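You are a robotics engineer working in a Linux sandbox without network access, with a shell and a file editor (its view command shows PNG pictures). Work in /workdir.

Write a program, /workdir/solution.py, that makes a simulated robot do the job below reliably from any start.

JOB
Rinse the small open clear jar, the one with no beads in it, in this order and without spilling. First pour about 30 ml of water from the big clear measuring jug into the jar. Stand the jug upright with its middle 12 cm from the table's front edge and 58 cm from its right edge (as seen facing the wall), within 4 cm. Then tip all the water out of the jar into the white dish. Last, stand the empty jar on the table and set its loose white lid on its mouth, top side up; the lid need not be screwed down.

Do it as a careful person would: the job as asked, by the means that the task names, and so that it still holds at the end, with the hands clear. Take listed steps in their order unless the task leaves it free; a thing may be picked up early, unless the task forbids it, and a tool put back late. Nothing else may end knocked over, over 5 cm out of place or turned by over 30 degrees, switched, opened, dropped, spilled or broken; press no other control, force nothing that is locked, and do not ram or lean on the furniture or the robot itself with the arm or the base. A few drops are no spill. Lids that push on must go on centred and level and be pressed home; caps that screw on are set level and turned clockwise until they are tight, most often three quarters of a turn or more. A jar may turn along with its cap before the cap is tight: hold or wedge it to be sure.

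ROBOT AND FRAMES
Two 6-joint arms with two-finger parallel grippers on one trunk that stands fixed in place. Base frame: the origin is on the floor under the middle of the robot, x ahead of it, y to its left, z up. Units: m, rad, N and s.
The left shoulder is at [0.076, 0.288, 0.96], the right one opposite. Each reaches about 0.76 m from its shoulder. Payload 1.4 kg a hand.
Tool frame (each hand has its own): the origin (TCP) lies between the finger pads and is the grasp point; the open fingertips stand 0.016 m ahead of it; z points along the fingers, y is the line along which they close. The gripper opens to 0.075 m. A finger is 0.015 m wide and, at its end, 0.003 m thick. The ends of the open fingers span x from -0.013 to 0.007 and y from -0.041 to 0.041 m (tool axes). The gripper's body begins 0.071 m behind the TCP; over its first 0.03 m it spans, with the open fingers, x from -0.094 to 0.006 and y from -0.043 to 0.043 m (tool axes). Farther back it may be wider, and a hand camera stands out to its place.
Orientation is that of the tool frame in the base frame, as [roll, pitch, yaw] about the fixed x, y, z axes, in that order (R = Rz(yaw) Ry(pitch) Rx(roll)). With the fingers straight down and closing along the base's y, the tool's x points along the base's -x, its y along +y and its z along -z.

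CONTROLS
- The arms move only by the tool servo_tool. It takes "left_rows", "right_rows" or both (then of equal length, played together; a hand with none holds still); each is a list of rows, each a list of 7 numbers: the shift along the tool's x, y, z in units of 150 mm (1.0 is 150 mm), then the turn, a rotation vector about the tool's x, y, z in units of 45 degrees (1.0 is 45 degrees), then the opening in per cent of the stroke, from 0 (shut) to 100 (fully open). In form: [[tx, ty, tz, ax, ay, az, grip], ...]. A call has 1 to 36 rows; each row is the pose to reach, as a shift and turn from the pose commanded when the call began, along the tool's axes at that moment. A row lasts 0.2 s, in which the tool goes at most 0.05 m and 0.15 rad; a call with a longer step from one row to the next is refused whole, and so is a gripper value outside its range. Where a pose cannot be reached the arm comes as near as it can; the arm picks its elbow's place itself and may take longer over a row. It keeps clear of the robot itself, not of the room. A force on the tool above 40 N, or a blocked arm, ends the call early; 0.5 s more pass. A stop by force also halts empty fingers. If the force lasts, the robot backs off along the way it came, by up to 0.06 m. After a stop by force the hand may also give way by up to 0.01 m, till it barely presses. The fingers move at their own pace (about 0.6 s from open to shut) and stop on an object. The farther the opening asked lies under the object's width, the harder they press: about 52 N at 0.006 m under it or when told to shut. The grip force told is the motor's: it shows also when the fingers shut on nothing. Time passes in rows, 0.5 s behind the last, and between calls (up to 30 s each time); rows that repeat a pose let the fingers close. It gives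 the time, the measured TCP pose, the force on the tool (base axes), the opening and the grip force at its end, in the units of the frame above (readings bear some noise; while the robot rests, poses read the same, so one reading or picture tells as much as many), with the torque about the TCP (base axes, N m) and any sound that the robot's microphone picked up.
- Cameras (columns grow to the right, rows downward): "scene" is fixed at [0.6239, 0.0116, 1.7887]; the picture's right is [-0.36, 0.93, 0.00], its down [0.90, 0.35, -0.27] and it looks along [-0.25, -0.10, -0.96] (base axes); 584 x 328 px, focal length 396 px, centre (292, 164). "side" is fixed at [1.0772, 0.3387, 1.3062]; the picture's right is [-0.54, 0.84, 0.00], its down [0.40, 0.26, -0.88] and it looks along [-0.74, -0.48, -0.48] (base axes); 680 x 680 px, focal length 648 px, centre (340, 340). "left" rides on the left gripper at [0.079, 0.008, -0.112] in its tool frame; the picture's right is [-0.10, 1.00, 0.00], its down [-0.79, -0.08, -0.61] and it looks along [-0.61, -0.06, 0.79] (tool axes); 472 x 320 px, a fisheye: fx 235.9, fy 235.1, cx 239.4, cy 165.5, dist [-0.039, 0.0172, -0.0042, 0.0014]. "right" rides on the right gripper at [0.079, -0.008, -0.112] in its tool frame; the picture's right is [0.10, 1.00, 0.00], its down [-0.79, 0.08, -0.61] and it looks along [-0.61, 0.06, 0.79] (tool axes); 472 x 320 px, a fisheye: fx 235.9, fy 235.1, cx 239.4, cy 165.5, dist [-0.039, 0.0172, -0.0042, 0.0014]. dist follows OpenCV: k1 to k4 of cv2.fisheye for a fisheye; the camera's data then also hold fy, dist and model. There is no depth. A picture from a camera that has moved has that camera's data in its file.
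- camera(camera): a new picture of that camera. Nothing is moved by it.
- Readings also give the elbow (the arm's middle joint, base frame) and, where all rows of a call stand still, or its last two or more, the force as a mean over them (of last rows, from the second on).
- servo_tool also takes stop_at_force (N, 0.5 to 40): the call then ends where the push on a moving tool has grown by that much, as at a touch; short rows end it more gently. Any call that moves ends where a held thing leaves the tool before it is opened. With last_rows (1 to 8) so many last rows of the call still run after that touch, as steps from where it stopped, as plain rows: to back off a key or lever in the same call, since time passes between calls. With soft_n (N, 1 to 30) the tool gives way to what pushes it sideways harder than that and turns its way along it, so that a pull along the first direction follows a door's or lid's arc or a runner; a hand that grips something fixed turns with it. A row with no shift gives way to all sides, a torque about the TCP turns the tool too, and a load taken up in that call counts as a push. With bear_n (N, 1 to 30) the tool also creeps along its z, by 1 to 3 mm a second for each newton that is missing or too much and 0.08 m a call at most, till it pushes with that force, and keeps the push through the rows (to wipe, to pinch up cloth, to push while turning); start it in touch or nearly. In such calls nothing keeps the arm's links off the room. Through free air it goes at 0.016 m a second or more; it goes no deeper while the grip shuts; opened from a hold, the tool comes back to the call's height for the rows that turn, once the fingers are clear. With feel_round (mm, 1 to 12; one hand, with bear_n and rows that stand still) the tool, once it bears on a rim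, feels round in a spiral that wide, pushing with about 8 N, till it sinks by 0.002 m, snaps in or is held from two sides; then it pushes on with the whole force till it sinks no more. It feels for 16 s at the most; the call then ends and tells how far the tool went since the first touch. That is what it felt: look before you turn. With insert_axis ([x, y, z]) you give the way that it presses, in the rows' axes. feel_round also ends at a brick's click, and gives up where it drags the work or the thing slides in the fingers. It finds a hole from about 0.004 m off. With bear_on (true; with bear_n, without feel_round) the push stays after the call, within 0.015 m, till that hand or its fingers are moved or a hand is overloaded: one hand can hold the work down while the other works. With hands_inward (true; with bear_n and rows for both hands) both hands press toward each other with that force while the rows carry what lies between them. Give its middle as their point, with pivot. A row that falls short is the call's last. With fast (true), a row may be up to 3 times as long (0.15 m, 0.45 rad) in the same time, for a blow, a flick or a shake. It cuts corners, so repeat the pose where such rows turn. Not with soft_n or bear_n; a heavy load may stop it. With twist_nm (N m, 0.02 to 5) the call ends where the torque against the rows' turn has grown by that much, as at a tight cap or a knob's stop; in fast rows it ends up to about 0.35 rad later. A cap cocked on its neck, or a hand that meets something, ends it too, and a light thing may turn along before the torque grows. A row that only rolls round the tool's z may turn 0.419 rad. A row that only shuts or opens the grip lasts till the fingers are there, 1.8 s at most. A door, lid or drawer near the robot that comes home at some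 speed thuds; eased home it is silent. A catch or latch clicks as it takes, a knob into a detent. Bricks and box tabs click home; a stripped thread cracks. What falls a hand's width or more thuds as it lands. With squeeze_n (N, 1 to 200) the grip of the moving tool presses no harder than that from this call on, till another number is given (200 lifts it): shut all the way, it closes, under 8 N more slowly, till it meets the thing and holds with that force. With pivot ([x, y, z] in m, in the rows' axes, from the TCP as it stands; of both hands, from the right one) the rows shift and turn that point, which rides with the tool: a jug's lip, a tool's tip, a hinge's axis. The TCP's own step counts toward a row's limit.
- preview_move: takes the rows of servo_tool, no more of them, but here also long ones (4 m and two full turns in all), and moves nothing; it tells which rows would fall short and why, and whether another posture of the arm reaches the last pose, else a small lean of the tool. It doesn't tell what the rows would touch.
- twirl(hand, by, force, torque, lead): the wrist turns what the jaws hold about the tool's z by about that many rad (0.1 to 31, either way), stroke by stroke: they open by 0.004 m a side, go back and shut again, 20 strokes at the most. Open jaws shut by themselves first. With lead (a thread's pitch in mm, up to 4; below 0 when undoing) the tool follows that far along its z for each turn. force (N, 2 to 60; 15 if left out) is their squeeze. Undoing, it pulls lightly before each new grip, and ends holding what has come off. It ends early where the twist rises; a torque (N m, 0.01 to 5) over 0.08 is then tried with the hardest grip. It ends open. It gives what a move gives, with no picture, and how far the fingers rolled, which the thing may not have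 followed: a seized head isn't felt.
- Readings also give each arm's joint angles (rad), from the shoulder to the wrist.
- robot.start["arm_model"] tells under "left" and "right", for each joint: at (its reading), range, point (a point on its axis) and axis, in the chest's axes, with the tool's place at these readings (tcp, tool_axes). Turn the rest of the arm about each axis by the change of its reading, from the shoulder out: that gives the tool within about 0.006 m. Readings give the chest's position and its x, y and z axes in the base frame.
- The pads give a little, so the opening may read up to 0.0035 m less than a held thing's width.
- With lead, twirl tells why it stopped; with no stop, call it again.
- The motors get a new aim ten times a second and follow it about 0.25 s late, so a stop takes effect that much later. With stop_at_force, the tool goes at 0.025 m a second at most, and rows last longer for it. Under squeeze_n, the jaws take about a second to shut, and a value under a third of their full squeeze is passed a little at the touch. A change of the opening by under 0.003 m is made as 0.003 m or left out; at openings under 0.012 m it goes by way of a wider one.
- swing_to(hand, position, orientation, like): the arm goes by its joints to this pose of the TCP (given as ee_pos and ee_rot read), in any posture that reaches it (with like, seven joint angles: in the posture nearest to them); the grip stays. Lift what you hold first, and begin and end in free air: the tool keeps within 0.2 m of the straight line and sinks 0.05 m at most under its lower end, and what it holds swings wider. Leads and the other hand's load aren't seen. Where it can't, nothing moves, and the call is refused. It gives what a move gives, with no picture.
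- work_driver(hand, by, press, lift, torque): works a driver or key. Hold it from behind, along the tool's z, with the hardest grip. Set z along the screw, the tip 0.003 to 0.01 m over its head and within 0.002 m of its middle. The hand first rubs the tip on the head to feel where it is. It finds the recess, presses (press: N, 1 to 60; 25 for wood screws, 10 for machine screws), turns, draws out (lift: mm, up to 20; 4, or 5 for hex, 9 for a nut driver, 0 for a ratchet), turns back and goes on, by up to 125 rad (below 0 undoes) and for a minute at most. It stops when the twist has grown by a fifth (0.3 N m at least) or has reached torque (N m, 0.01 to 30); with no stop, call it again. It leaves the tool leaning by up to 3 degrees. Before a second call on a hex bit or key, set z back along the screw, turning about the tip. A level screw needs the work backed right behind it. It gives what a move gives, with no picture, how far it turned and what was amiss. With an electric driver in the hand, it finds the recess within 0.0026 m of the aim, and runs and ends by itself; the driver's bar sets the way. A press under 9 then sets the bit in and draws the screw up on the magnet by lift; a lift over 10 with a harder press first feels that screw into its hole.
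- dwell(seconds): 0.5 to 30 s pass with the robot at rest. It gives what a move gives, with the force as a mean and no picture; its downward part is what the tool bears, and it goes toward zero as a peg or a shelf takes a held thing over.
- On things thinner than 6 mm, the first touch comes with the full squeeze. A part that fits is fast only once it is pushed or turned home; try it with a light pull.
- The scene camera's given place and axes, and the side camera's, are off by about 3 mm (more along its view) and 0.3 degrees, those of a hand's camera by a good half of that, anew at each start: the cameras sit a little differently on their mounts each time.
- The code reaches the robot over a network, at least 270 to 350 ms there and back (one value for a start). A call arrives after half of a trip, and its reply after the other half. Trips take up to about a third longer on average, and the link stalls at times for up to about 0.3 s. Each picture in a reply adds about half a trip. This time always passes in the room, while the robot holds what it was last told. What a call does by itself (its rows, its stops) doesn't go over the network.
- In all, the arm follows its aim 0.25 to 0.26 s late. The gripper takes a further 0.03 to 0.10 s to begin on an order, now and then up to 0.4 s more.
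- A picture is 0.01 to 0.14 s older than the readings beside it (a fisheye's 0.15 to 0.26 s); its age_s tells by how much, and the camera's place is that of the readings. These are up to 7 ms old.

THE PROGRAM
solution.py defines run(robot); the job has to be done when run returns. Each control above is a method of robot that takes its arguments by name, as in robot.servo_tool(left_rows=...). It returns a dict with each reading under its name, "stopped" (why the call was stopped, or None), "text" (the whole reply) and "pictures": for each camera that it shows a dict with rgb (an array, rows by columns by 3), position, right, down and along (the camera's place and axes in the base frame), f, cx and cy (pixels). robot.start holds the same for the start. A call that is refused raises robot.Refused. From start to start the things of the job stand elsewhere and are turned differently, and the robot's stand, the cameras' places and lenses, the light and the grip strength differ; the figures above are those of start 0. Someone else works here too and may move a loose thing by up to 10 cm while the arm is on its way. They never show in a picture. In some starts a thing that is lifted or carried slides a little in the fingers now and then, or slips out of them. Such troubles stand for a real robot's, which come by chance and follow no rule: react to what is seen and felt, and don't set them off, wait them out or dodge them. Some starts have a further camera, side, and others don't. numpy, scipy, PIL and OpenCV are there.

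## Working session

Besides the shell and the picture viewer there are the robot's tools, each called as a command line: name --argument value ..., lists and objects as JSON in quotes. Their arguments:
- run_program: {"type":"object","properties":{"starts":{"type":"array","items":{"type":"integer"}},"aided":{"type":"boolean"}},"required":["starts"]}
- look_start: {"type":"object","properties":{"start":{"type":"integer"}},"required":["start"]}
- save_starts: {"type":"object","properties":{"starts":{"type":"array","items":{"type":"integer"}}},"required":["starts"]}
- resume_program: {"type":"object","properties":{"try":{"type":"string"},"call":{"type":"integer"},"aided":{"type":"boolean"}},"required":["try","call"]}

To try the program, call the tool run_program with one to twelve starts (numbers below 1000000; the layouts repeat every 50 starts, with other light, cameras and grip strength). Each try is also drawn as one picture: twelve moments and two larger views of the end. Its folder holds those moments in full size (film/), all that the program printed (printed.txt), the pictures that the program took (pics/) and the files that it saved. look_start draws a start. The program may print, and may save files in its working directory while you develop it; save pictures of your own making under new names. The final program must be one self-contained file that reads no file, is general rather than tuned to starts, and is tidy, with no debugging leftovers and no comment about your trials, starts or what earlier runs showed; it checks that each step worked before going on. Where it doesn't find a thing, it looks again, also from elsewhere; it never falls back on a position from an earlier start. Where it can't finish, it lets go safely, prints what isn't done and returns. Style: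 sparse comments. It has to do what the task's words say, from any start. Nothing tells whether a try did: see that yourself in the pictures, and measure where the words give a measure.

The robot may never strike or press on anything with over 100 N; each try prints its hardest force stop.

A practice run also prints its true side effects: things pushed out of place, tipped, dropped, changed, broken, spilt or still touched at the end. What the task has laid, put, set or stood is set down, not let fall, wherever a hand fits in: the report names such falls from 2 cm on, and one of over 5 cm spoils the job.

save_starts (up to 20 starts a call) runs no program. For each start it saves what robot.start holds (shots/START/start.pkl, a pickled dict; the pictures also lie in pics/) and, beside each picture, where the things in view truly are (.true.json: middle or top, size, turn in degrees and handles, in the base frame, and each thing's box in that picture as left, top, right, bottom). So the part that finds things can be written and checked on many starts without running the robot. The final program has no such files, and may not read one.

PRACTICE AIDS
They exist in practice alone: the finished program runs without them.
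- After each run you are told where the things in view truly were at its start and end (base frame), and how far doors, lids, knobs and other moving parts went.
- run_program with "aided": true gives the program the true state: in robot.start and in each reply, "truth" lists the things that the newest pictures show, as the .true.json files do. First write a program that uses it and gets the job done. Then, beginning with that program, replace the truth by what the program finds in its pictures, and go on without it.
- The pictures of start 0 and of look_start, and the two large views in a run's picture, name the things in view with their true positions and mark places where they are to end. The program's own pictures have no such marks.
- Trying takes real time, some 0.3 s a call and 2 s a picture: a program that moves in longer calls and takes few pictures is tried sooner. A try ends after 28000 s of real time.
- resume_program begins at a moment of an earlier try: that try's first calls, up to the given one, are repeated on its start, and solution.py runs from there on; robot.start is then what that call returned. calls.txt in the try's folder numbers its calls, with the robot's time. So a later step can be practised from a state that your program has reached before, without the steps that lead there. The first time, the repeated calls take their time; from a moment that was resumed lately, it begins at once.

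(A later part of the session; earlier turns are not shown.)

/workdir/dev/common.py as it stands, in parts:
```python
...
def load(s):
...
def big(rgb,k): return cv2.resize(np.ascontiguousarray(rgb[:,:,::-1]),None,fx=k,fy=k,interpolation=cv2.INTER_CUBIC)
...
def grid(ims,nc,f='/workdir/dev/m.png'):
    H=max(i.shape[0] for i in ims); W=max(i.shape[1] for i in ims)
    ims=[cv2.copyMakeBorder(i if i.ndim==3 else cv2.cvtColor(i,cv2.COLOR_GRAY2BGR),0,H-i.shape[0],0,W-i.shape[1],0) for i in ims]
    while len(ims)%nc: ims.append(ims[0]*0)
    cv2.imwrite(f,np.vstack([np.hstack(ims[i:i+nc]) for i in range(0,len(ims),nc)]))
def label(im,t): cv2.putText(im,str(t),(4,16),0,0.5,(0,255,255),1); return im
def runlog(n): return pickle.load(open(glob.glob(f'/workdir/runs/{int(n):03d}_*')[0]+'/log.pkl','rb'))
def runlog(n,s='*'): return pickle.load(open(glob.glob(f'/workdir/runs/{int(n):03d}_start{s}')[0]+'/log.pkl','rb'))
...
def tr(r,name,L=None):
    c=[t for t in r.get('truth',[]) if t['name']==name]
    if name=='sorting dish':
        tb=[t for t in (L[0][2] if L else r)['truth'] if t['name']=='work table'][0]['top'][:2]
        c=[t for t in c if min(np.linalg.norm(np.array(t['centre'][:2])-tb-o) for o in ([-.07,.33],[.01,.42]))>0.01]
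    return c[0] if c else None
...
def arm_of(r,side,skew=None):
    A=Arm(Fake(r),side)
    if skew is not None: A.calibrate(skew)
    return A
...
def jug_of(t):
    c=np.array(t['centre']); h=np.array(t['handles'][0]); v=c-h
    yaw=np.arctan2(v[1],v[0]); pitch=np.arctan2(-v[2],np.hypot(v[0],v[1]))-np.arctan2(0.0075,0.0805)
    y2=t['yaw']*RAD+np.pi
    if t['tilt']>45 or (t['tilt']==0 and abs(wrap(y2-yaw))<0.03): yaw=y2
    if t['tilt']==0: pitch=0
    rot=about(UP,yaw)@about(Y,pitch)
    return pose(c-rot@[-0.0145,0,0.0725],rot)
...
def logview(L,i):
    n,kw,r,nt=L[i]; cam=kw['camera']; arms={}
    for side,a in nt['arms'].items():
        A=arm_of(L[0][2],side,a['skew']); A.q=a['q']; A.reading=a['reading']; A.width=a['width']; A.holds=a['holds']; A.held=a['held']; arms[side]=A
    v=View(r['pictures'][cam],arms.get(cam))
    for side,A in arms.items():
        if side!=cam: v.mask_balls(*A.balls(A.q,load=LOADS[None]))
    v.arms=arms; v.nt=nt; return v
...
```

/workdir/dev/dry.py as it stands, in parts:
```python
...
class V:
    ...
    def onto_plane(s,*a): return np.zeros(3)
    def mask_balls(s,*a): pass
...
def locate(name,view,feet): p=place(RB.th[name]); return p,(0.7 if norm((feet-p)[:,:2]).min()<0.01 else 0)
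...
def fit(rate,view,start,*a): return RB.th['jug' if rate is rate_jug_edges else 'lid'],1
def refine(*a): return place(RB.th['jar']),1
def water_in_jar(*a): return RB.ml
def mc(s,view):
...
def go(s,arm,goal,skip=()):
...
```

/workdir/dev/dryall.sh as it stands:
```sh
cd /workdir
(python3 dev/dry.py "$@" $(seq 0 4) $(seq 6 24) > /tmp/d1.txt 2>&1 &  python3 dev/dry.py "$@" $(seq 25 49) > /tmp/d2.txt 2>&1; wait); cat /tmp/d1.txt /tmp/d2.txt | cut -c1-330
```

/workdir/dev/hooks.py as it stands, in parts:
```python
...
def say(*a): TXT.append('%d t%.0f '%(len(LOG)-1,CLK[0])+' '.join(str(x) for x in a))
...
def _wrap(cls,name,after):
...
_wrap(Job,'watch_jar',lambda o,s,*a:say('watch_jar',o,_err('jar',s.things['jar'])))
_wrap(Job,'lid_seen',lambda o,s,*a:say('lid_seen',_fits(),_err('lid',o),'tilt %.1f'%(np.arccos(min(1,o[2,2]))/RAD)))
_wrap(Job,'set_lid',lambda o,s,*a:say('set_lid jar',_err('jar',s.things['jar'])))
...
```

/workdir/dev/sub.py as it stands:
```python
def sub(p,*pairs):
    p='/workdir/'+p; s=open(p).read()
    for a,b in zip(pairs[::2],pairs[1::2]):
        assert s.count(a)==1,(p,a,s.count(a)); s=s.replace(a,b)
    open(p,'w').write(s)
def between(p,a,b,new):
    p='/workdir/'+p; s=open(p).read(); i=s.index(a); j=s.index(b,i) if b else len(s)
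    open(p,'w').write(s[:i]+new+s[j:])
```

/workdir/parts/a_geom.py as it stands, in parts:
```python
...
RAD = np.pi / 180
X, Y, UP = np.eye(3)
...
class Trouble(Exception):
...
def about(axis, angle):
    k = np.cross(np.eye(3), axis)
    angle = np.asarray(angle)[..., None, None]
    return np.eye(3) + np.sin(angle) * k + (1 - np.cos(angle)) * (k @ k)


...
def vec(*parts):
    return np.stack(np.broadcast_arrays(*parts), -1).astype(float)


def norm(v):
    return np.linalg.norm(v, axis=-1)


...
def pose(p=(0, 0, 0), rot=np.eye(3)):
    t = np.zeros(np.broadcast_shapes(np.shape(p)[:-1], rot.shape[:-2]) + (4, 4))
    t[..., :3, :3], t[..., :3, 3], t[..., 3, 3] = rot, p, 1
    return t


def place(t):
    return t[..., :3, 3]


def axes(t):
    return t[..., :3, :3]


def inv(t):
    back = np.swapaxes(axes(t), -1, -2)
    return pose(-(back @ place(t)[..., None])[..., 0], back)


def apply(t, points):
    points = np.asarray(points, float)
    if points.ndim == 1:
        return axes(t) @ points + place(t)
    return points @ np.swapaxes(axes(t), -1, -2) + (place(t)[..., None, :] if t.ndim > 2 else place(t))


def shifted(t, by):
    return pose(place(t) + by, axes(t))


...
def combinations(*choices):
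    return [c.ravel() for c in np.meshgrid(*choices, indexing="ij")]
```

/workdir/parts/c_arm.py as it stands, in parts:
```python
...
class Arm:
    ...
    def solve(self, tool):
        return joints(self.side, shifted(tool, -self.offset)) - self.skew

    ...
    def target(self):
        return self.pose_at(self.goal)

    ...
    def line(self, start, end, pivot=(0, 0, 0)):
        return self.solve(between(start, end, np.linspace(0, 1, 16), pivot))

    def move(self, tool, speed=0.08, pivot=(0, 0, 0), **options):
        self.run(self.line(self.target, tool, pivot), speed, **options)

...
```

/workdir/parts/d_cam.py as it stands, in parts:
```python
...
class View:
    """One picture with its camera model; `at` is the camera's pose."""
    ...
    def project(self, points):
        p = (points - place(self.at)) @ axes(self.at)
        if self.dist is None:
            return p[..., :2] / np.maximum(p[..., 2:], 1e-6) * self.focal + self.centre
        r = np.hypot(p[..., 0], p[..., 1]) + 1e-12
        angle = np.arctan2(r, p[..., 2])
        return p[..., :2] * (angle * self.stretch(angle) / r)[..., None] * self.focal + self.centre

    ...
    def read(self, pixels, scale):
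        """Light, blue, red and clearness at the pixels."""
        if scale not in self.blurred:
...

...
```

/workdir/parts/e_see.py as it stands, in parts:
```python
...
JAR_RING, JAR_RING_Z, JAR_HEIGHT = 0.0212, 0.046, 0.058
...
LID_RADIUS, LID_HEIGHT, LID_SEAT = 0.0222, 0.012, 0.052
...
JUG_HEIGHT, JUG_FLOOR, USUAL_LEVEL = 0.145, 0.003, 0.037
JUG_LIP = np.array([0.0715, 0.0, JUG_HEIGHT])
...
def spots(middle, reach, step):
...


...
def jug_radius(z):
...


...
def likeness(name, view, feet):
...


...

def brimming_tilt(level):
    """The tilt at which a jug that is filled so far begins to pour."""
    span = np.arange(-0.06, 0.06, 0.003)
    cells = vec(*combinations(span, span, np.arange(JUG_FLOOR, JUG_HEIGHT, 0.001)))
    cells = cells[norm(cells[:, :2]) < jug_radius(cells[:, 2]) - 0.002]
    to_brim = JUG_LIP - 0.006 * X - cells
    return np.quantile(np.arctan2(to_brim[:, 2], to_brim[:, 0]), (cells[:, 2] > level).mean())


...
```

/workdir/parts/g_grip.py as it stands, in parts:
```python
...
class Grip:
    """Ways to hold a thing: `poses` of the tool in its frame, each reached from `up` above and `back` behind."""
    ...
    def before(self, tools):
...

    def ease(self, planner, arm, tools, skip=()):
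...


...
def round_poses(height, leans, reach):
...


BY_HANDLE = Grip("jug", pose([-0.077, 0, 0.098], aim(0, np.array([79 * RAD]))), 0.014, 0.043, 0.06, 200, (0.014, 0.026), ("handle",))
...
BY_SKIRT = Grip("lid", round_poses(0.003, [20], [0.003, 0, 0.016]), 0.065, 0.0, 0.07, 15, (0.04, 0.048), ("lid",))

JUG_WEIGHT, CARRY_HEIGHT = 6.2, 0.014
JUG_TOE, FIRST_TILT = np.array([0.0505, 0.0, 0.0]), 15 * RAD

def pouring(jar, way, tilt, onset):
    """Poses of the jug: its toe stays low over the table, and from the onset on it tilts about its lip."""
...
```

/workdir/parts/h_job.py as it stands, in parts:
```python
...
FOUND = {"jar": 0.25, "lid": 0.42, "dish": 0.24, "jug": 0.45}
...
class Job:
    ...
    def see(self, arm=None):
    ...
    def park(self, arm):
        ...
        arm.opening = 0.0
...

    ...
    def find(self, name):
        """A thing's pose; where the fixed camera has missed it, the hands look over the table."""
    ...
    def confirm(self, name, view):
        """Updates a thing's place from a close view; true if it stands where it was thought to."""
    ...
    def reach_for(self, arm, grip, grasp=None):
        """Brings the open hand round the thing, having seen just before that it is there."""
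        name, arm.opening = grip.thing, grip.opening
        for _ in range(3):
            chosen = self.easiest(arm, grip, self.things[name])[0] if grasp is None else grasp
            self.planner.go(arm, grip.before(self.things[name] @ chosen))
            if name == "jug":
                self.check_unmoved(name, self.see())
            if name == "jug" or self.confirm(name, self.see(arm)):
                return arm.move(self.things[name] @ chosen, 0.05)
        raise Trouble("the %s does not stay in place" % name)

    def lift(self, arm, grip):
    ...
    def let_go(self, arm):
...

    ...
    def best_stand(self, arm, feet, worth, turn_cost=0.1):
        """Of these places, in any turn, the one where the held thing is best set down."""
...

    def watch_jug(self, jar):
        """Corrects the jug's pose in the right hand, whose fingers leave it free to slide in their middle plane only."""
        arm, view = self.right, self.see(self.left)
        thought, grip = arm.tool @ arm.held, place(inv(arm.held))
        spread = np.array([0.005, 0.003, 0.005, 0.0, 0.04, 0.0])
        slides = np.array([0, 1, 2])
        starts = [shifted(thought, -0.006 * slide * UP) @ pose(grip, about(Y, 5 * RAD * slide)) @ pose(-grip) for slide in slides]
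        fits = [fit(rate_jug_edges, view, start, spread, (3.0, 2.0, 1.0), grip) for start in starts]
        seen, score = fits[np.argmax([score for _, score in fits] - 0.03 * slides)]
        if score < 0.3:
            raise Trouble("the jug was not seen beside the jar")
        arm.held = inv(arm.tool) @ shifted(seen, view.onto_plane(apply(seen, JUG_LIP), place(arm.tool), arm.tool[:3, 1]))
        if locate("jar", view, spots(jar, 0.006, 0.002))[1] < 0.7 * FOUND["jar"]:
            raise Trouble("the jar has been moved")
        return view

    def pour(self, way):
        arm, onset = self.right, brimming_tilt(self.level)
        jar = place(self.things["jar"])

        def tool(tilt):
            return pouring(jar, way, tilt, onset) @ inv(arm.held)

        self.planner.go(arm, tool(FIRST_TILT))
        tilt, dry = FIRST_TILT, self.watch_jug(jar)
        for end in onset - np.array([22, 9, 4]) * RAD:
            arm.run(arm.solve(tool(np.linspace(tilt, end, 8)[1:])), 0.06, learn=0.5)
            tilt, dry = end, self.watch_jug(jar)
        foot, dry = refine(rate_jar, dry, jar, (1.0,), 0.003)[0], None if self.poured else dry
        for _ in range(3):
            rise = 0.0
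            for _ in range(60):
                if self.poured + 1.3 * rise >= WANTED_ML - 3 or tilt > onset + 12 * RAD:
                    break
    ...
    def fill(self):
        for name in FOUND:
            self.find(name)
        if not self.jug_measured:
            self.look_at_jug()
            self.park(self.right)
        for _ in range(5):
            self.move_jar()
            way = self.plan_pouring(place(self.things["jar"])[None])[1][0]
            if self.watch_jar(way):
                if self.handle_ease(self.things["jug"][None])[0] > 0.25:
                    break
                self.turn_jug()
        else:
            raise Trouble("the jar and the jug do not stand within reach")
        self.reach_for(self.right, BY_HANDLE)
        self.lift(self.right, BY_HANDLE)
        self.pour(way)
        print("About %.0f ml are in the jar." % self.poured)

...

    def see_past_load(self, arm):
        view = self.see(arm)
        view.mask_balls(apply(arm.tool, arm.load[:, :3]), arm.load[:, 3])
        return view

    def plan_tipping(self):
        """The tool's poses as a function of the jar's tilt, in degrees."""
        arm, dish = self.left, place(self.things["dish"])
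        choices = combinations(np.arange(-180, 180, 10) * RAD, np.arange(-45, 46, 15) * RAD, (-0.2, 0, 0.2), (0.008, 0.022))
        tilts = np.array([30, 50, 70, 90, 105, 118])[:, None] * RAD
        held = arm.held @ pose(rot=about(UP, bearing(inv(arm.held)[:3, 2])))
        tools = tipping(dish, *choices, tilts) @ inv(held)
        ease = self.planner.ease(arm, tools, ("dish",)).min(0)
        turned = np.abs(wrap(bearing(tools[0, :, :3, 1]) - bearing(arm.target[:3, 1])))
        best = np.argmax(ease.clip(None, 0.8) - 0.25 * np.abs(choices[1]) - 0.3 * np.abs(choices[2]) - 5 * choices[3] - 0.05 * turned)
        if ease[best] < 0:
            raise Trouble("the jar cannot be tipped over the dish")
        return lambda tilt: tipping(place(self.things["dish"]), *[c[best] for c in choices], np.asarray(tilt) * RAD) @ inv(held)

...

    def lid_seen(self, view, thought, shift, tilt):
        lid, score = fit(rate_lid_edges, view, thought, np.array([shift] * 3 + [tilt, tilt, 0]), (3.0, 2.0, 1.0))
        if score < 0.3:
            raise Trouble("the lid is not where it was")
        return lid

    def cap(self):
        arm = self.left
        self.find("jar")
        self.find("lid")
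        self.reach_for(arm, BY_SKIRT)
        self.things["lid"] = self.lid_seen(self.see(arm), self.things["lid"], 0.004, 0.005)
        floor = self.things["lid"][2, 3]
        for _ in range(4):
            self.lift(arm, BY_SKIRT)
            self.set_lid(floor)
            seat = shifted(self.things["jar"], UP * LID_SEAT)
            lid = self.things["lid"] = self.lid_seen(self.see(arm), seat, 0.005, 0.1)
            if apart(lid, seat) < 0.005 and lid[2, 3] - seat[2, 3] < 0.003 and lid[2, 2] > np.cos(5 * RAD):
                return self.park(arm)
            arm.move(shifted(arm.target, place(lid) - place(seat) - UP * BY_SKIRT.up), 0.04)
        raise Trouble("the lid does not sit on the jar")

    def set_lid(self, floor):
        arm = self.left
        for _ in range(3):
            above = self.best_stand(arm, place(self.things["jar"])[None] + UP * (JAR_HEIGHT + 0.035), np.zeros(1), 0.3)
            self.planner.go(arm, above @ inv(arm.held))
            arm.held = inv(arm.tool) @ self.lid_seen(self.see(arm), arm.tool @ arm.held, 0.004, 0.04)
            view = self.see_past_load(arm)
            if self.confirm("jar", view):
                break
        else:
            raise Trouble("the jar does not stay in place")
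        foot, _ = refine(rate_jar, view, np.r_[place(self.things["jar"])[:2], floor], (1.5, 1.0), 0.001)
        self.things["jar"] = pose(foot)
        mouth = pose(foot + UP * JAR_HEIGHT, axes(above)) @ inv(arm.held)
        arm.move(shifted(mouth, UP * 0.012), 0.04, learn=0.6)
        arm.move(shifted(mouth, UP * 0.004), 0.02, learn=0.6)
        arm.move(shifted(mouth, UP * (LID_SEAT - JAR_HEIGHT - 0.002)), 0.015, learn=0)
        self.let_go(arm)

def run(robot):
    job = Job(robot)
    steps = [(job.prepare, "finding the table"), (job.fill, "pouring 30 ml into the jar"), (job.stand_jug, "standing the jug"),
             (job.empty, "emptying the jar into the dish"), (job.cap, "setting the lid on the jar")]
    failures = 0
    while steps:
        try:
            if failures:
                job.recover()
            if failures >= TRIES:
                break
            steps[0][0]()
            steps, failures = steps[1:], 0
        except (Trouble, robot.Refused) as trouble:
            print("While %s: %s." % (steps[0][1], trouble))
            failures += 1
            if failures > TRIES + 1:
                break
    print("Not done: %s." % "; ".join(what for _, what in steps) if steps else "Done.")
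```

View /workdir/runs/024_start1/film.png

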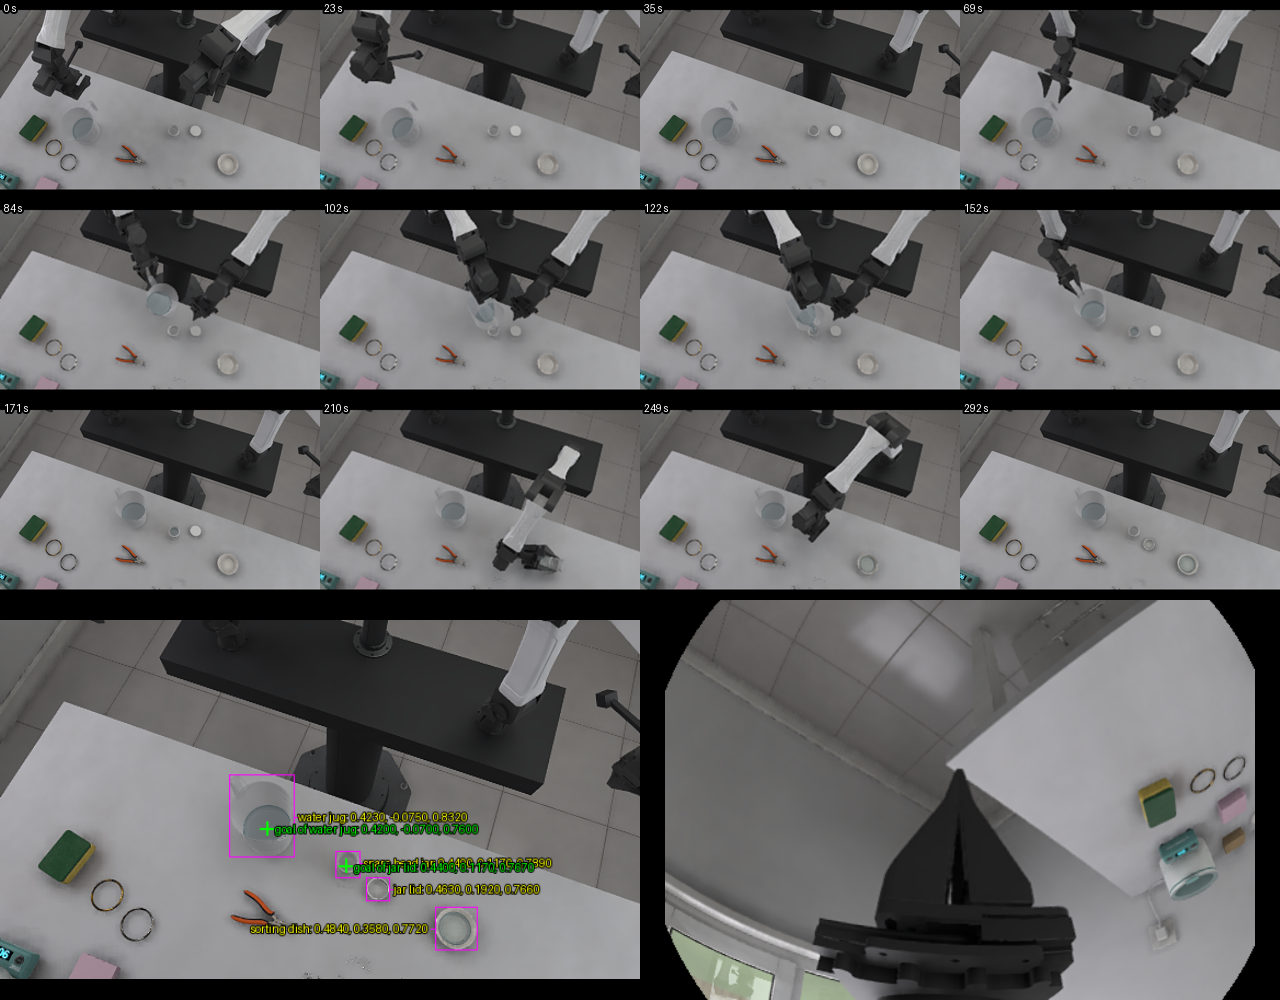

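```bash
cd /workdir; cat > dev/cap.py <<'E'
exec(open('dev/common.py').read())
np.set_printoptions(precision=1)
ims=[]; run=sys.argv[1]
for s in sys.argv[2:]:
    L=runlog(run,s); print('start',s)
    for i,(n,kw,r,nt) in enumerate(L):
        if not nt.get('where','').startswith('cap'): continue
        t=tr(r,'jar lid'); j=tr(r,'spare bead jar'); a=nt['arms']['left']
        if n!='camera':
            A=arm_of(r,'left',a['skew']); P=A.tool@a['held'] if a['holds'] else A.tool
            print(i,nt['where'][4:],'w %.4f'%r['left_gripper_width'],np.array(r['left_force']),'lid-jar',t and j and (np.array(t['centre'])-j['centre']+UP*.023)*1e3,'tilt',t and t['tilt'],'jar',j and (j['centre'],j['tilt']),'thought',(place(P)-place(nt['things']['jar']))*1e3,'%.1f'%(np.arccos(min(1,abs(P[2,2])))/RAD))
        elif kw['camera']=='left' and not nt['where'].endswith('load/see'):
            v=logview(L,i); ims.append(label(big(v.rgb[40:230,150:340],2),'%s %d'%(s,i)))
grid(ims,5)
E
OMP_NUM_THREADS=1 python3 dev/cap.py 24 1 0 21
```

```text
start 1
110 reach_for w 0.0701 [0.2 1.2 1.9] lid-jar [-41.  83.  -0.] tilt 0 jar ([0.441, 0.117, 0.789], 0) thought [-39.6  88.2  85.4] 20.3
112 reach_for w 0.0701 [-0.2  0.1  1.9] lid-jar [-41.  83.  -0.] tilt 0 jar ([0.441, 0.117, 0.789], 0) thought [-42.4  85.   20.1] 20.3
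114 lift w 0.0440 [0.5 1.3 1.1] lid-jar [-42.  81.  -0.] tilt 0 jar ([0.441, 0.117, 0.789], 0) thought [-42.9  85.3  18.4] 20.1
115 lift w 0.0440 [ 0.8  0.2 -3. ] lid-jar [-43.  81.  13.] tilt 1 jar ([0.441, 0.117, 0.789], 0) thought [-42.9  85.1  13.3] 0.4
116 set_lid w 0.0440 [ 2.7 -1.3 -1. ] lid-jar [-2. -5. 89.] tilt 0 jar ([0.441, 0.117, 0.789], 0) thought [-1.6 -1.9 90.6] 0.3
119 set_lid w 0.0440 [-3.2  0.4  2.3] lid-jar [ 2.  0. 70.] tilt 1 jar ([0.441, 0.117, 0.789], 0) thought [ 1.8  1.2 70. ] 0.0
120 set_lid w 0.0440 [ 0.4 -0.6  1.7] lid-jar [ 2.  1. 63.] tilt 1 jar ([0.441, 0.117, 0.789], 0) thought [ 1.3  2.2 63.7] 0.1
121 set_lid w 0.0440 [ 1.1 -0.5  5.9] lid-jar [ 3.  0. 58.] tilt 1 jar ([0.441, 0.117, 0.789], 0) thought [ 2.3  1.1 57.9] 0.5
122 set_lid/let_go w 0.0700 [-0.4 -0.4  2.9] lid-jar [ 3.  1. 56.] tilt 12 jar ([0.441, 0.117, 0.789], 0) thought [-2.3  4.6 70.2] 20.1
123 set_lid/let_go w 0.0700 [-1.6  0.5 -2.3] lid-jar [ 3.  1. 56.] tilt 12 jar ([0.441, 0.117, 0.789], 0) thought [ -2.3   4.6 130.2] 19.9
125  w 0.0700 [-0.4 -0.1  1.7] lid-jar [ 3.  1. 56.] tilt 12 jar ([0.441, 0.117, 0.789], 0) thought [ 1.4  1.6 73.4] 20.5
126 lift w 0.0440 [-3.1  1.4  1.4] lid-jar [ 2.  0. 55.] tilt 9 jar ([0.441, 0.117, 0.789], 0) thought [ 0.6  1.7 71. ] 20.2
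127 lift w 0.0440 [-0.1 -0.1 -2.4] lid-jar [ 2.  0. 66.] tilt 10 jar ([0.439, 0.118, 0.789], 0) thought [ 1.8  1.6 66.4] 9.9
128 set_lid w 0.0440 [ 4.3 -1.4  0.2] lid-jar [-2. -4. 90.] tilt 6 jar ([0.439, 0.118, 0.789], 0) thought [-1.9 -3.3 91. ] 0.3
131 set_lid w 0.0440 [-2.9 -0.3  2.3] lid-jar [ 0.  1. 72.] tilt 3 jar ([0.439, 0.118, 0.789], 0) thought [ 0.4  1.  70.2] 0.1
132 set_lid w 0.0440 [ 2.5 -1.7  1.7] lid-jar [ 1.  2. 64.] tilt 3 jar ([0.439, 0.118, 0.789], 0) thought [ 1.6  1.4 62.9] 0.3
133 set_lid w 0.0440 [-1.4 -0.9  4.2] lid-jar [ 1.  2. 60.] tilt 2 jar ([0.443, 0.115, 0.79], 6) thought [ 5.2 -2.  59. ] 1.7
134 set_lid/let_go w 0.0700 [-0.1 -0.6  4.3] lid-jar [-2. -4. 54.] tilt 8 jar ([0.439, 0.108, 0.793], 18) thought [ 0.7  0.8 72.4] 28.6
135 set_lid/let_go w 0.0700 [-0.3  0.3 -2.3] lid-jar [23. 75. -0.] tilt 180 jar ([0.44, 0.117, 0.789], 0) thought [ -4.3   3.9 129.1] 27.0
137 park w 0.0700 [-0.3  0.3 -2.8] lid-jar [23. 75. -0.] tilt 180 jar ([0.44, 0.117, 0.789], 0) thought [ -4.5   4.5 135. ] 27.0
138 park w 0.0000 [3.2 1.5 0.5] lid-jar [23. 75. -0.] tilt 180 jar ([0.44, 0.117, 0.789], 0) thought [-241.5  386.1  239.7] 11.1
start 0
134 reach_for w 0.0709 [0.  0.3 1.8] lid-jar [22. 85. -0.] tilt 0 jar ([0.478, 0.015, 0.789], 0) thought [17.5 96.5 85.3] 20.5
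136 reach_for w 0.0709 [-2.3  1.2  1.6] lid-jar [22. 85. -0.] tilt 0 jar ([0.478, 0.015, 0.789], 0) thought [18.5 85.2 21. ] 20.4
138 lift w 0.0437 [ 2.  -0.2  1.3] lid-jar [22. 84. -0.] tilt 0 jar ([0.478, 0.015, 0.789], 0) thought [17.2 85.1 17.9] 20.0
139 lift w 0.0436 [-2.   0.9 -2.4] lid-jar [20. 84.  8.] tilt 1 jar ([0.478, 0.015, 0.789], 0) thought [17.2 84.8  8.1] 0.8
140 set_lid w 0.0436 [-5.8  3.5 -0.8] lid-jar [ 1. -3. 93.] tilt 0 jar ([0.478, 0.015, 0.789], 0) thought [-2.3 -2.4 93.1] 0.2
143 set_lid w 0.0436 [ 5.6 -3.3  0.3] lid-jar [ 0. -2. 66.] tilt 1 jar ([0.478, 0.015, 0.789], 0) thought [-2.  -2.5 68.6] 0.4
144 set_lid w 0.0436 [ 2.8 -1.6  1.5] lid-jar [ 0. -1. 58.] tilt 1 jar ([0.478, 0.015, 0.789], 0) thought [-2.  -2.1 59.7] 0.1
145 set_lid w 0.0436 [ 2.7 -1.5  4.2] lid-jar [ 1. -1. 57.] tilt 2 jar ([0.478, 0.015, 0.789], 0) thought [-0.9 -2.2 58.5] 0.4
146 set_lid/let_go w 0.0696 [1.4 0.  2.8] lid-jar [ 1. -2. 55.] tilt 11 jar ([0.478, 0.015, 0.789], 0) thought [-3.2 -1.2 74.7] 21.3
147 set_lid/let_go w 0.0696 [ 2.1 -1.4 -1.4] lid-jar [ 1. -2. 55.] tilt 11 jar ([0.478, 0.015, 0.789], 0) thought [ -4.8   0.7 132.1] 20.8
149  w 0.0696 [-0.9  0.   1.3] lid-jar [ 1. -2. 55.] tilt 11 jar ([0.478, 0.015, 0.789], 0) thought [-2.9 -1.7 77.1] 21.3
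150 lift w 0.0436 [-1.   1.5  0.6] lid-jar [ 1. -2. 55.] tilt 11 jar ([0.478, 0.015, 0.789], 0) thought [-3.2 -1.6 74.8] 21.3
151 lift w 0.0436 [-3.7  1.9 -3.1] lid-jar [ 0. -1. 60.] tilt 12 jar ([0.476, 0.016, 0.789], 0) thought [-4.5 -0.9 60.5] 7.5
152 set_lid w 0.0436 [-3.8  2.3 -0.2] lid-jar [ 2. -4. 93.] tilt 18 jar ([0.476, 0.016, 0.789], 0) thought [-0.9 -1.9 93.5] 0.4
155 set_lid w 0.0436 [-1.9  0.9  2. ] lid-jar [ 3. -3. 75.] tilt 17 jar ([0.476, 0.016, 0.789], 0) thought [ 3.9  2.7 73.5] 0.8
156 set_lid w 0.0436 [-1.  -0.1  1.1] lid-jar [ 1. -3. 63.] tilt 18 jar ([0.476, 0.016, 0.789], 0) thought [ 0.9  2.6 61.6] 0.4
157 set_lid w 0.0436 [-1.8  1.4  2.5] lid-jar [ 1. -4. 55.] tilt 16 jar ([0.476, 0.014, 0.79], 4) thought [ 1.7 -1.  54.6] 1.0
158 set_lid/let_go w 0.0696 [-0.4  0.   2.1] lid-jar [ 0.  0. 52.] tilt 0 jar ([0.476, 0.017, 0.789], 0) thought [-1.5 -3.7 70.4] 16.8
159 set_lid/let_go w 0.0696 [-11.3   7.1  -2.6] lid-jar [ 0.  0. 52.] tilt 0 jar ([0.476, 0.017, 0.789], 0) thought [ -1.6  -3.2 133.5] 16.2
161 park w 0.0696 [ 2.6 -1.4 -0.2] lid-jar [ 0.  0. 52.] tilt 0 jar ([0.476, 0.017, 0.789], 0) thought [ -1.3  -4.1 137.7] 16.5
162 park w 0.0000 [ 0.2 -0.5  0.6] lid-jar [ 0.  0. 52.] tilt 0 jar ([0.476, 0.017, 0.789], 0) thought [-276.6  486.3  237.8] 11.0
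start 21
125 reach_for w 0.0707 [-0.4 -0.7  1.3] lid-jar [ 19. -87.  -0.] tilt 0 jar ([0.431, 0.187, 0.789], 0) thought [ 19.1 -87.1  87. ] 20.4
127 reach_for w 0.0707 [-0.4 -1.1  1.1] lid-jar [ 19. -87.  -0.] tilt 0 jar ([0.431, 0.187, 0.789], 0) thought [ 18.2 -86.4  22.3] 20.4
129 lift w 0.0440 [-3.2  1.1  0.9] lid-jar [ 19. -87.  -0.] tilt 0 jar ([0.431, 0.187, 0.789], 0) thought [ 18.3 -86.6  20.1] 20.3
130 lift w 0.0440 [ 0.4 -1.1 -2.3] lid-jar [ 16. -86.   9.] tilt 1 jar ([0.431, 0.187, 0.789], 0) thought [ 17.9 -86.1   8.4] 0.8
131 set_lid w 0.0440 [ 2.4 -1.4  0.1] lid-jar [-1.  1. 92.] tilt 0 jar ([0.431, 0.187, 0.789], 0) thought [ 0.2  2.4 91.6] 0.3
134 set_lid w 0.0440 [ 0.2 -0.5  1.3] lid-jar [-1.  1. 69.] tilt 0 jar ([0.431, 0.187, 0.789], 0) thought [-0.2  2.3 68.8] 0.1
135 set_lid w 0.0440 [0.2 0.3 1.7] lid-jar [ 0.  0. 64.] tilt 1 jar ([0.431, 0.187, 0.789], 0) thought [ 1.1  1.5 63.4] 0.1
136 set_lid w 0.0440 [0.6 0.5 2.9] lid-jar [ 0.  0. 53.] tilt 1 jar ([0.431, 0.187, 0.789], 1) thought [ 0.2  1.4 52. ] 0.1
137 set_lid/let_go w 0.0699 [0.  0.2 2.1] lid-jar [ 0.  0. 52.] tilt 0 jar ([0.431, 0.187, 0.789], 0) thought [-2.1  3.2 73.2] 20.9
138 set_lid/let_go w 0.0699 [ 0.1 -1.2 -1.6] lid-jar [ 0.  0. 52.] tilt 0 jar ([0.431, 0.187, 0.789], 0) thought [ -3.    3.7 133.1] 20.5
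140 park w 0.0699 [ 0.2 -0.9 -1.8] lid-jar [ 0.  0. 52.] tilt 0 jar ([0.431, 0.187, 0.789], 0) thought [ -2.3   3.2 139.5] 20.6
141 park w 0.0000 [ 1.3  2.1 -0.3] lid-jar [ 0.  0. 52.] tilt 0 jar ([0.431, 0.187, 0.789], 0) thought [-229.6  314.6  241.7] 11.1
```

View /workdir/dev/m.png

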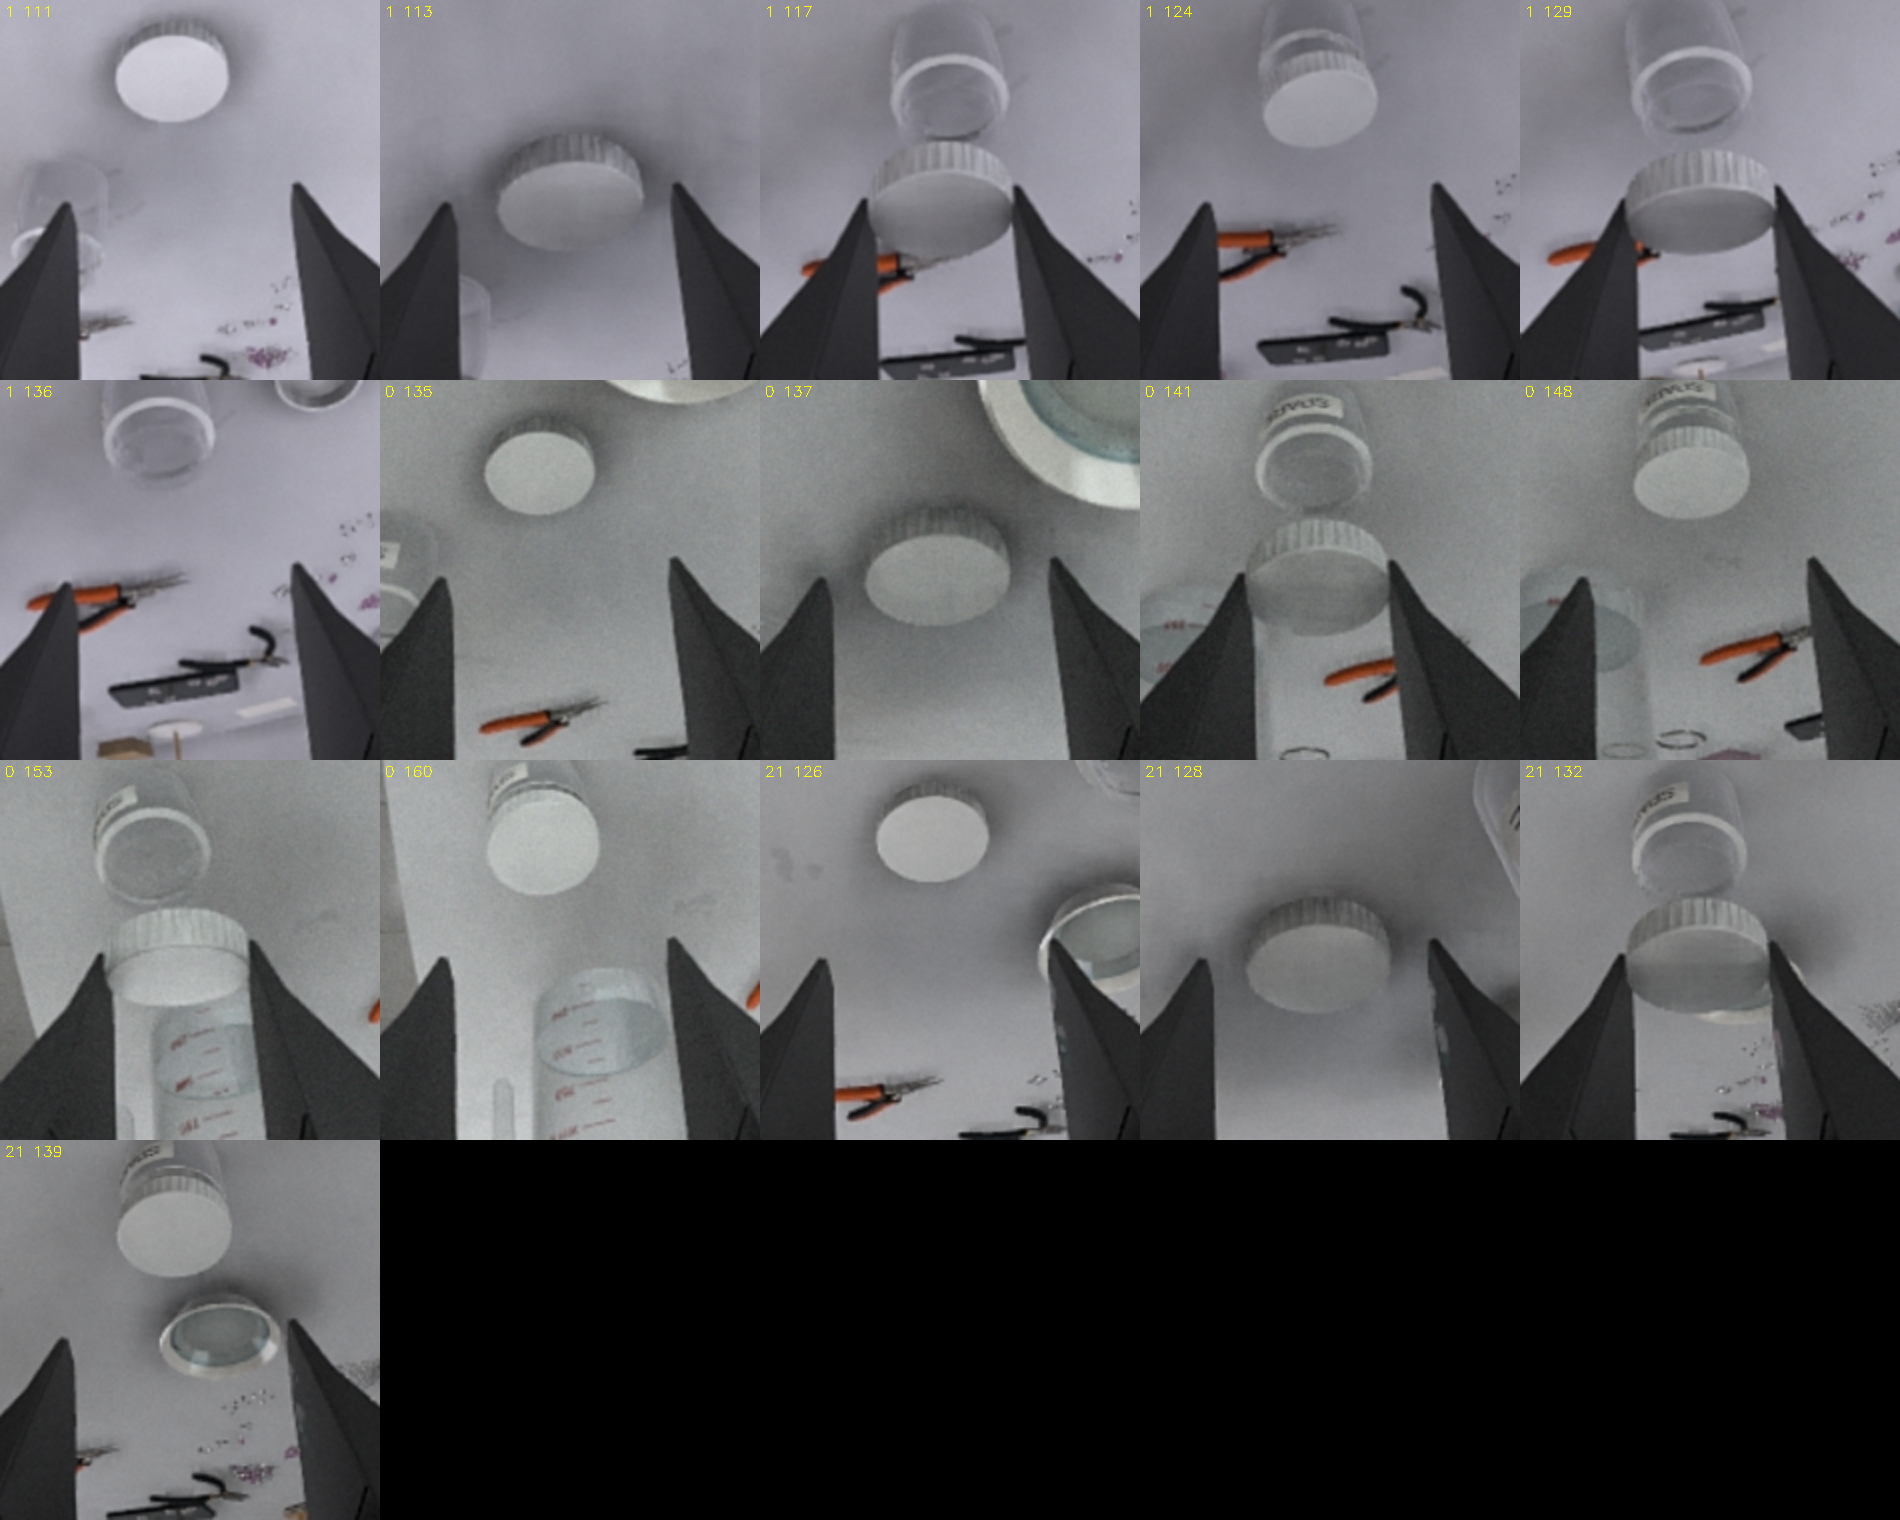

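```bash
cd /workdir; python3 - <<'E'
exec(open('dev/sub.py').read())
between('parts/e_see.py','def brimming_tilt(level):','def water_in_jar','''def jug_cells():
    span = np.arange(-0.06, 0.06, 0.003)
    cells = vec(*combinations(span, span, np.arange(JUG_FLOOR, JUG_HEIGHT, 0.001)))
    return cells[norm(cells[:, :2]) < jug_radius(cells[:, 2]) - 0.002]


def brimming_tilt(level):
    """The tilt at which a jug that is filled so far begins to pour."""
    cells = jug_cells()
    to_brim = JUG_LIP - 0.006 * X - cells
    return np.quantile(np.arctan2(to_brim[:, 2], to_brim[:, 0]), (cells[:, 2] > level).mean())


def water_aside(view, jug, level):
    """How far to the side of the tilted jug's supposed middle the front of its water is seen from above."""
    cells = jug_cells()
    points = apply(jug, cells)
    surface = points[np.abs(points[:, 2] - np.quantile(points[:, 2], (cells[:, 2] < level).mean())) < 0.001]
    aside = jug[:3, 1]
    ahead, middle = np.cross(aside, UP), surface.mean(0)
    rows = ((surface - middle) @ ahead).max() - np.arange(0.0, 0.05, 0.002)
    grid = middle + rows[:, None, None] * ahead + np.arange(-85, 86)[:, None] * 0.001 * aside
    _, blue, red, _ = view.read(view.project(grid), 1.0)
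    wet = ((blue - red - np.percentile(blue - red, 25)) / 0.04 - 0.7).clip(0, 1)
    mirrored = sum(np.convolve(row, row) for row in wet)[120:221]
    return (np.argmax(mirrored) - 50) * 0.0005 if mirrored.max() > 300 else 0.0


''')
sub('parts/g_grip.py','''
JUG_WEIGHT,''','''JAR_AND_LID = Grip("jar", round_poses(0.032, [20, 32], [0, 0, 0.016]), 0.08, 0.0, 0.07, 8, (0.04, 0.05), ("jar",))

JUG_WEIGHT,''')
p='parts/h_job.py'
between(p,'    def watch_jug(self, jar):','        for _ in range(3):\n            rise = 0.0','''    def watch_jug(self, jar, scene_shift):
        """Corrects the jug's pose in the right hand: sideways from above, and otherwise by what the left hand sees."""
        arm, above, view = self.right, self.see(), self.see(self.left)
        above.at = shifted(above.at, scene_shift)
        thought, grip = arm.tool @ arm.held, place(inv(arm.held))
        thought = thought @ pose(Y * water_aside(above, thought, self.level))
        spread = np.array([0.005, 0.003, 0.005, 0.0, 0.04, 0.0])
        slides = np.array([0, 1, 2])
        starts = [shifted(thought, -0.006 * slide * UP) @ pose(grip, about(Y, 5 * RAD * slide)) @ pose(-grip) for slide in slides]
        fits = [fit(rate_jug_edges, view, start, spread, (3.0, 2.0, 1.0), grip) for start in starts]
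        seen, score = fits[np.argmax([score for _, score in fits] - 0.03 * slides)]
        if score < 0.3:
            raise Trouble("the jug was not seen beside the jar")
        arm.held = inv(arm.tool) @ shifted(seen, view.onto_plane(apply(seen, JUG_LIP), place(thought), thought[:3, 1]))
        if locate("jar", view, spots(jar, 0.006, 0.002))[1] < 0.7 * FOUND["jar"]:
            raise Trouble("the jar has been moved")
        return view

    def pour(self, way, scene_shift):
        arm, onset = self.right, brimming_tilt(self.level)
        jar = place(self.things["jar"])

        def tool(tilt):
            return pouring(jar, way, tilt, onset) @ inv(arm.held)

        self.planner.go(arm, tool(FIRST_TILT))
        tilt, dry = FIRST_TILT, self.watch_jug(jar, scene_shift)
        for end in onset - np.array([22, 9, 4]) * RAD:
            arm.run(arm.solve(tool(np.linspace(tilt, end, 8)[1:])), 0.06, learn=0.5)
            tilt, dry = end, self.watch_jug(jar, scene_shift)
        foot, dry = refine(rate_jar, dry, jar, (1.0,), 0.003)[0], None if self.poured else dry
''')
sub(p,'''        self.reach_for(self.right, BY_HANDLE)
        self.lift(self.right, BY_HANDLE)
        self.pour(way)
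''','''        jar = place(self.things["jar"])
        from_above, score = locate("jar", self.see(), spots(jar, 0.015, 0.003))
        if score < FOUND["jar"]:
            raise Trouble("the jar was not seen from above")
        self.reach_for(self.right, BY_HANDLE)
        self.lift(self.right, BY_HANDLE)
        self.pour(way, jar - from_above)
''')
between(p,'    def lid_seen(self','def run(robot):','''    def lid_seen(self, view, thought, shift, tilt):
        lid, score = fit(rate_lid_edges, view, thought, np.array([shift] * 3 + [tilt, tilt, 0]), (3.0, 2.0, 1.0))
        if score < 0.3:
            raise Trouble("the lid is not where it was")
        return lid

    def set_lid(self):
        arm = self.left
        self.reach_for(arm, BY_SKIRT)
        self.things["lid"] = self.lid_seen(self.see(arm), self.things["lid"], 0.004, 0.005)
        floor = self.things["lid"][2, 3]
        self.lift(arm, BY_SKIRT)
        for _ in range(3):
            above = self.best_stand(arm, place(self.things["jar"])[None] + UP * (JAR_HEIGHT + 0.035), np.zeros(1), 0.3)
            self.planner.go(arm, above @ inv(arm.held))
            view = self.see(arm)
            arm.held = inv(arm.tool) @ self.lid_seen(view, arm.tool @ arm.held, 0.004, 0.04)
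            view.mask_balls(apply(arm.tool, arm.load[:, :3]), arm.load[:, 3])
            if self.confirm("jar", view):
                break
        else:
            raise Trouble("the jar does not stay in place")
        foot, _ = refine(rate_jar, view, np.r_[place(self.things["jar"])[:2], floor], (1.5, 1.0), 0.001)
        self.things["jar"] = pose(foot)
        mouth = pose(foot + UP * JAR_HEIGHT, axes(above)) @ inv(arm.held)
        for height, speed in ((0.012, 0.04), (0.005, 0.02), (-0.001, 0.015)):
            arm.move(shifted(mouth, UP * height), speed, learn=0.6 * (height > 0))
        self.let_go(arm)

    def centre_lid(self):
        """Lid and jar are equally wide: fingers that close lightly on both bring a lid that hangs on the rim into line."""
        arm, jar, last = self.left, self.things["jar"], np.zeros(3)
        seat, tools = shifted(jar, UP * LID_SEAT), jar @ JAR_AND_LID.poses
        for pinches in range(5):
            view = self.see(arm)
            lid = self.lid_seen(view, seat, 0.005, 0.1)
            if likeness("lid", view, place(lid)[None])[0] < 0.35:
                raise Trouble("the lid is not on the jar")
            leaning, slack = lid[:3, 2] * [1, 1, 0], 1 + 0.25 * pinches
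            if norm(leaning) < 0.07 * slack and lid[2, 3] - seat[2, 3] < 0.0025 * slack:
                return True
            closing = tools[:, :3, 1]
            worth = 5 * np.abs(closing @ leaning) - 0.6 * np.abs(closing @ last) + 0.1 * closing @ arm.target[:3, 1]
            tool = tools[np.argmax(3 * JAR_AND_LID.ease(self.planner, arm, tools).clip(None, 0.6) + worth)]
            self.planner.go(arm, JAR_AND_LID.before(tool))
            arm.move(tool, 0.05)
            self.grips[arm], last = JAR_AND_LID, tool[:3, 1]
            arm.grip(0.0, squeeze_n=JAR_AND_LID.squeeze)
            self.let_go(arm)
        return False

    def cap(self):
        self.find("jar")
        self.find("lid")
        self.set_lid()
        level = self.centre_lid()
        self.park(self.left)
        if not level:
            print("Not done: the lid lies on the jar, but not level.")


''')
between(p,'    def see_past_load','    def plan_tipping','')
sub('dev/dry.py',"def water_in_jar(*a)","def water_aside(*a): return 0\ndef likeness(*a): return [1]\ndef water_in_jar(*a)")
sub('dev/hooks.py',"_wrap(Job,'lid_seen'","_wrap(None,'water_aside',lambda o,*a:say('aside %.1f'%(o*1e3)))\n_wrap(Job,'lid_seen'",
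"'tilt %.1f'%(np.arccos(min(1,o[2,2]))/RAD)))","'tilt %.1f'%(np.arccos(min(1,o[2,2]))/RAD),'z %.1f'%((o[2,3]-s.things['jar'][2,3])*1e3),'like %.2f'%likeness('lid',a[0],place(o)[None])[0],TRUE and ('true',(place(TRUE['lid'])-place(TRUE['jar']))*1e3,TRUE['lid_tilt'])))")
E
cat > dev/t.py <<'E'
exec(open('dev/common.py').read())
o=pickle.load(open('runs/023_start1/p.pkl','rb'))
v=View(o[2]['pictures']['scene']); J=jug_of(tr(o[1],'water jug'))
for d in (-.015,0,.01): print(water_aside(v,J@pose(Y*d),0.0425))
E
OMP_NUM_THREADS=1 python3 dev/t.py; python3 dev/dry.py 0 1; dev/mk.sh hooks
```

```text
0.014
-0.001
-0.011
0 t278 p49 cpu5 jarl rim jug jarl lid []
1 t215 p43 cpu3 jug jarl lid []
1514 lines
```

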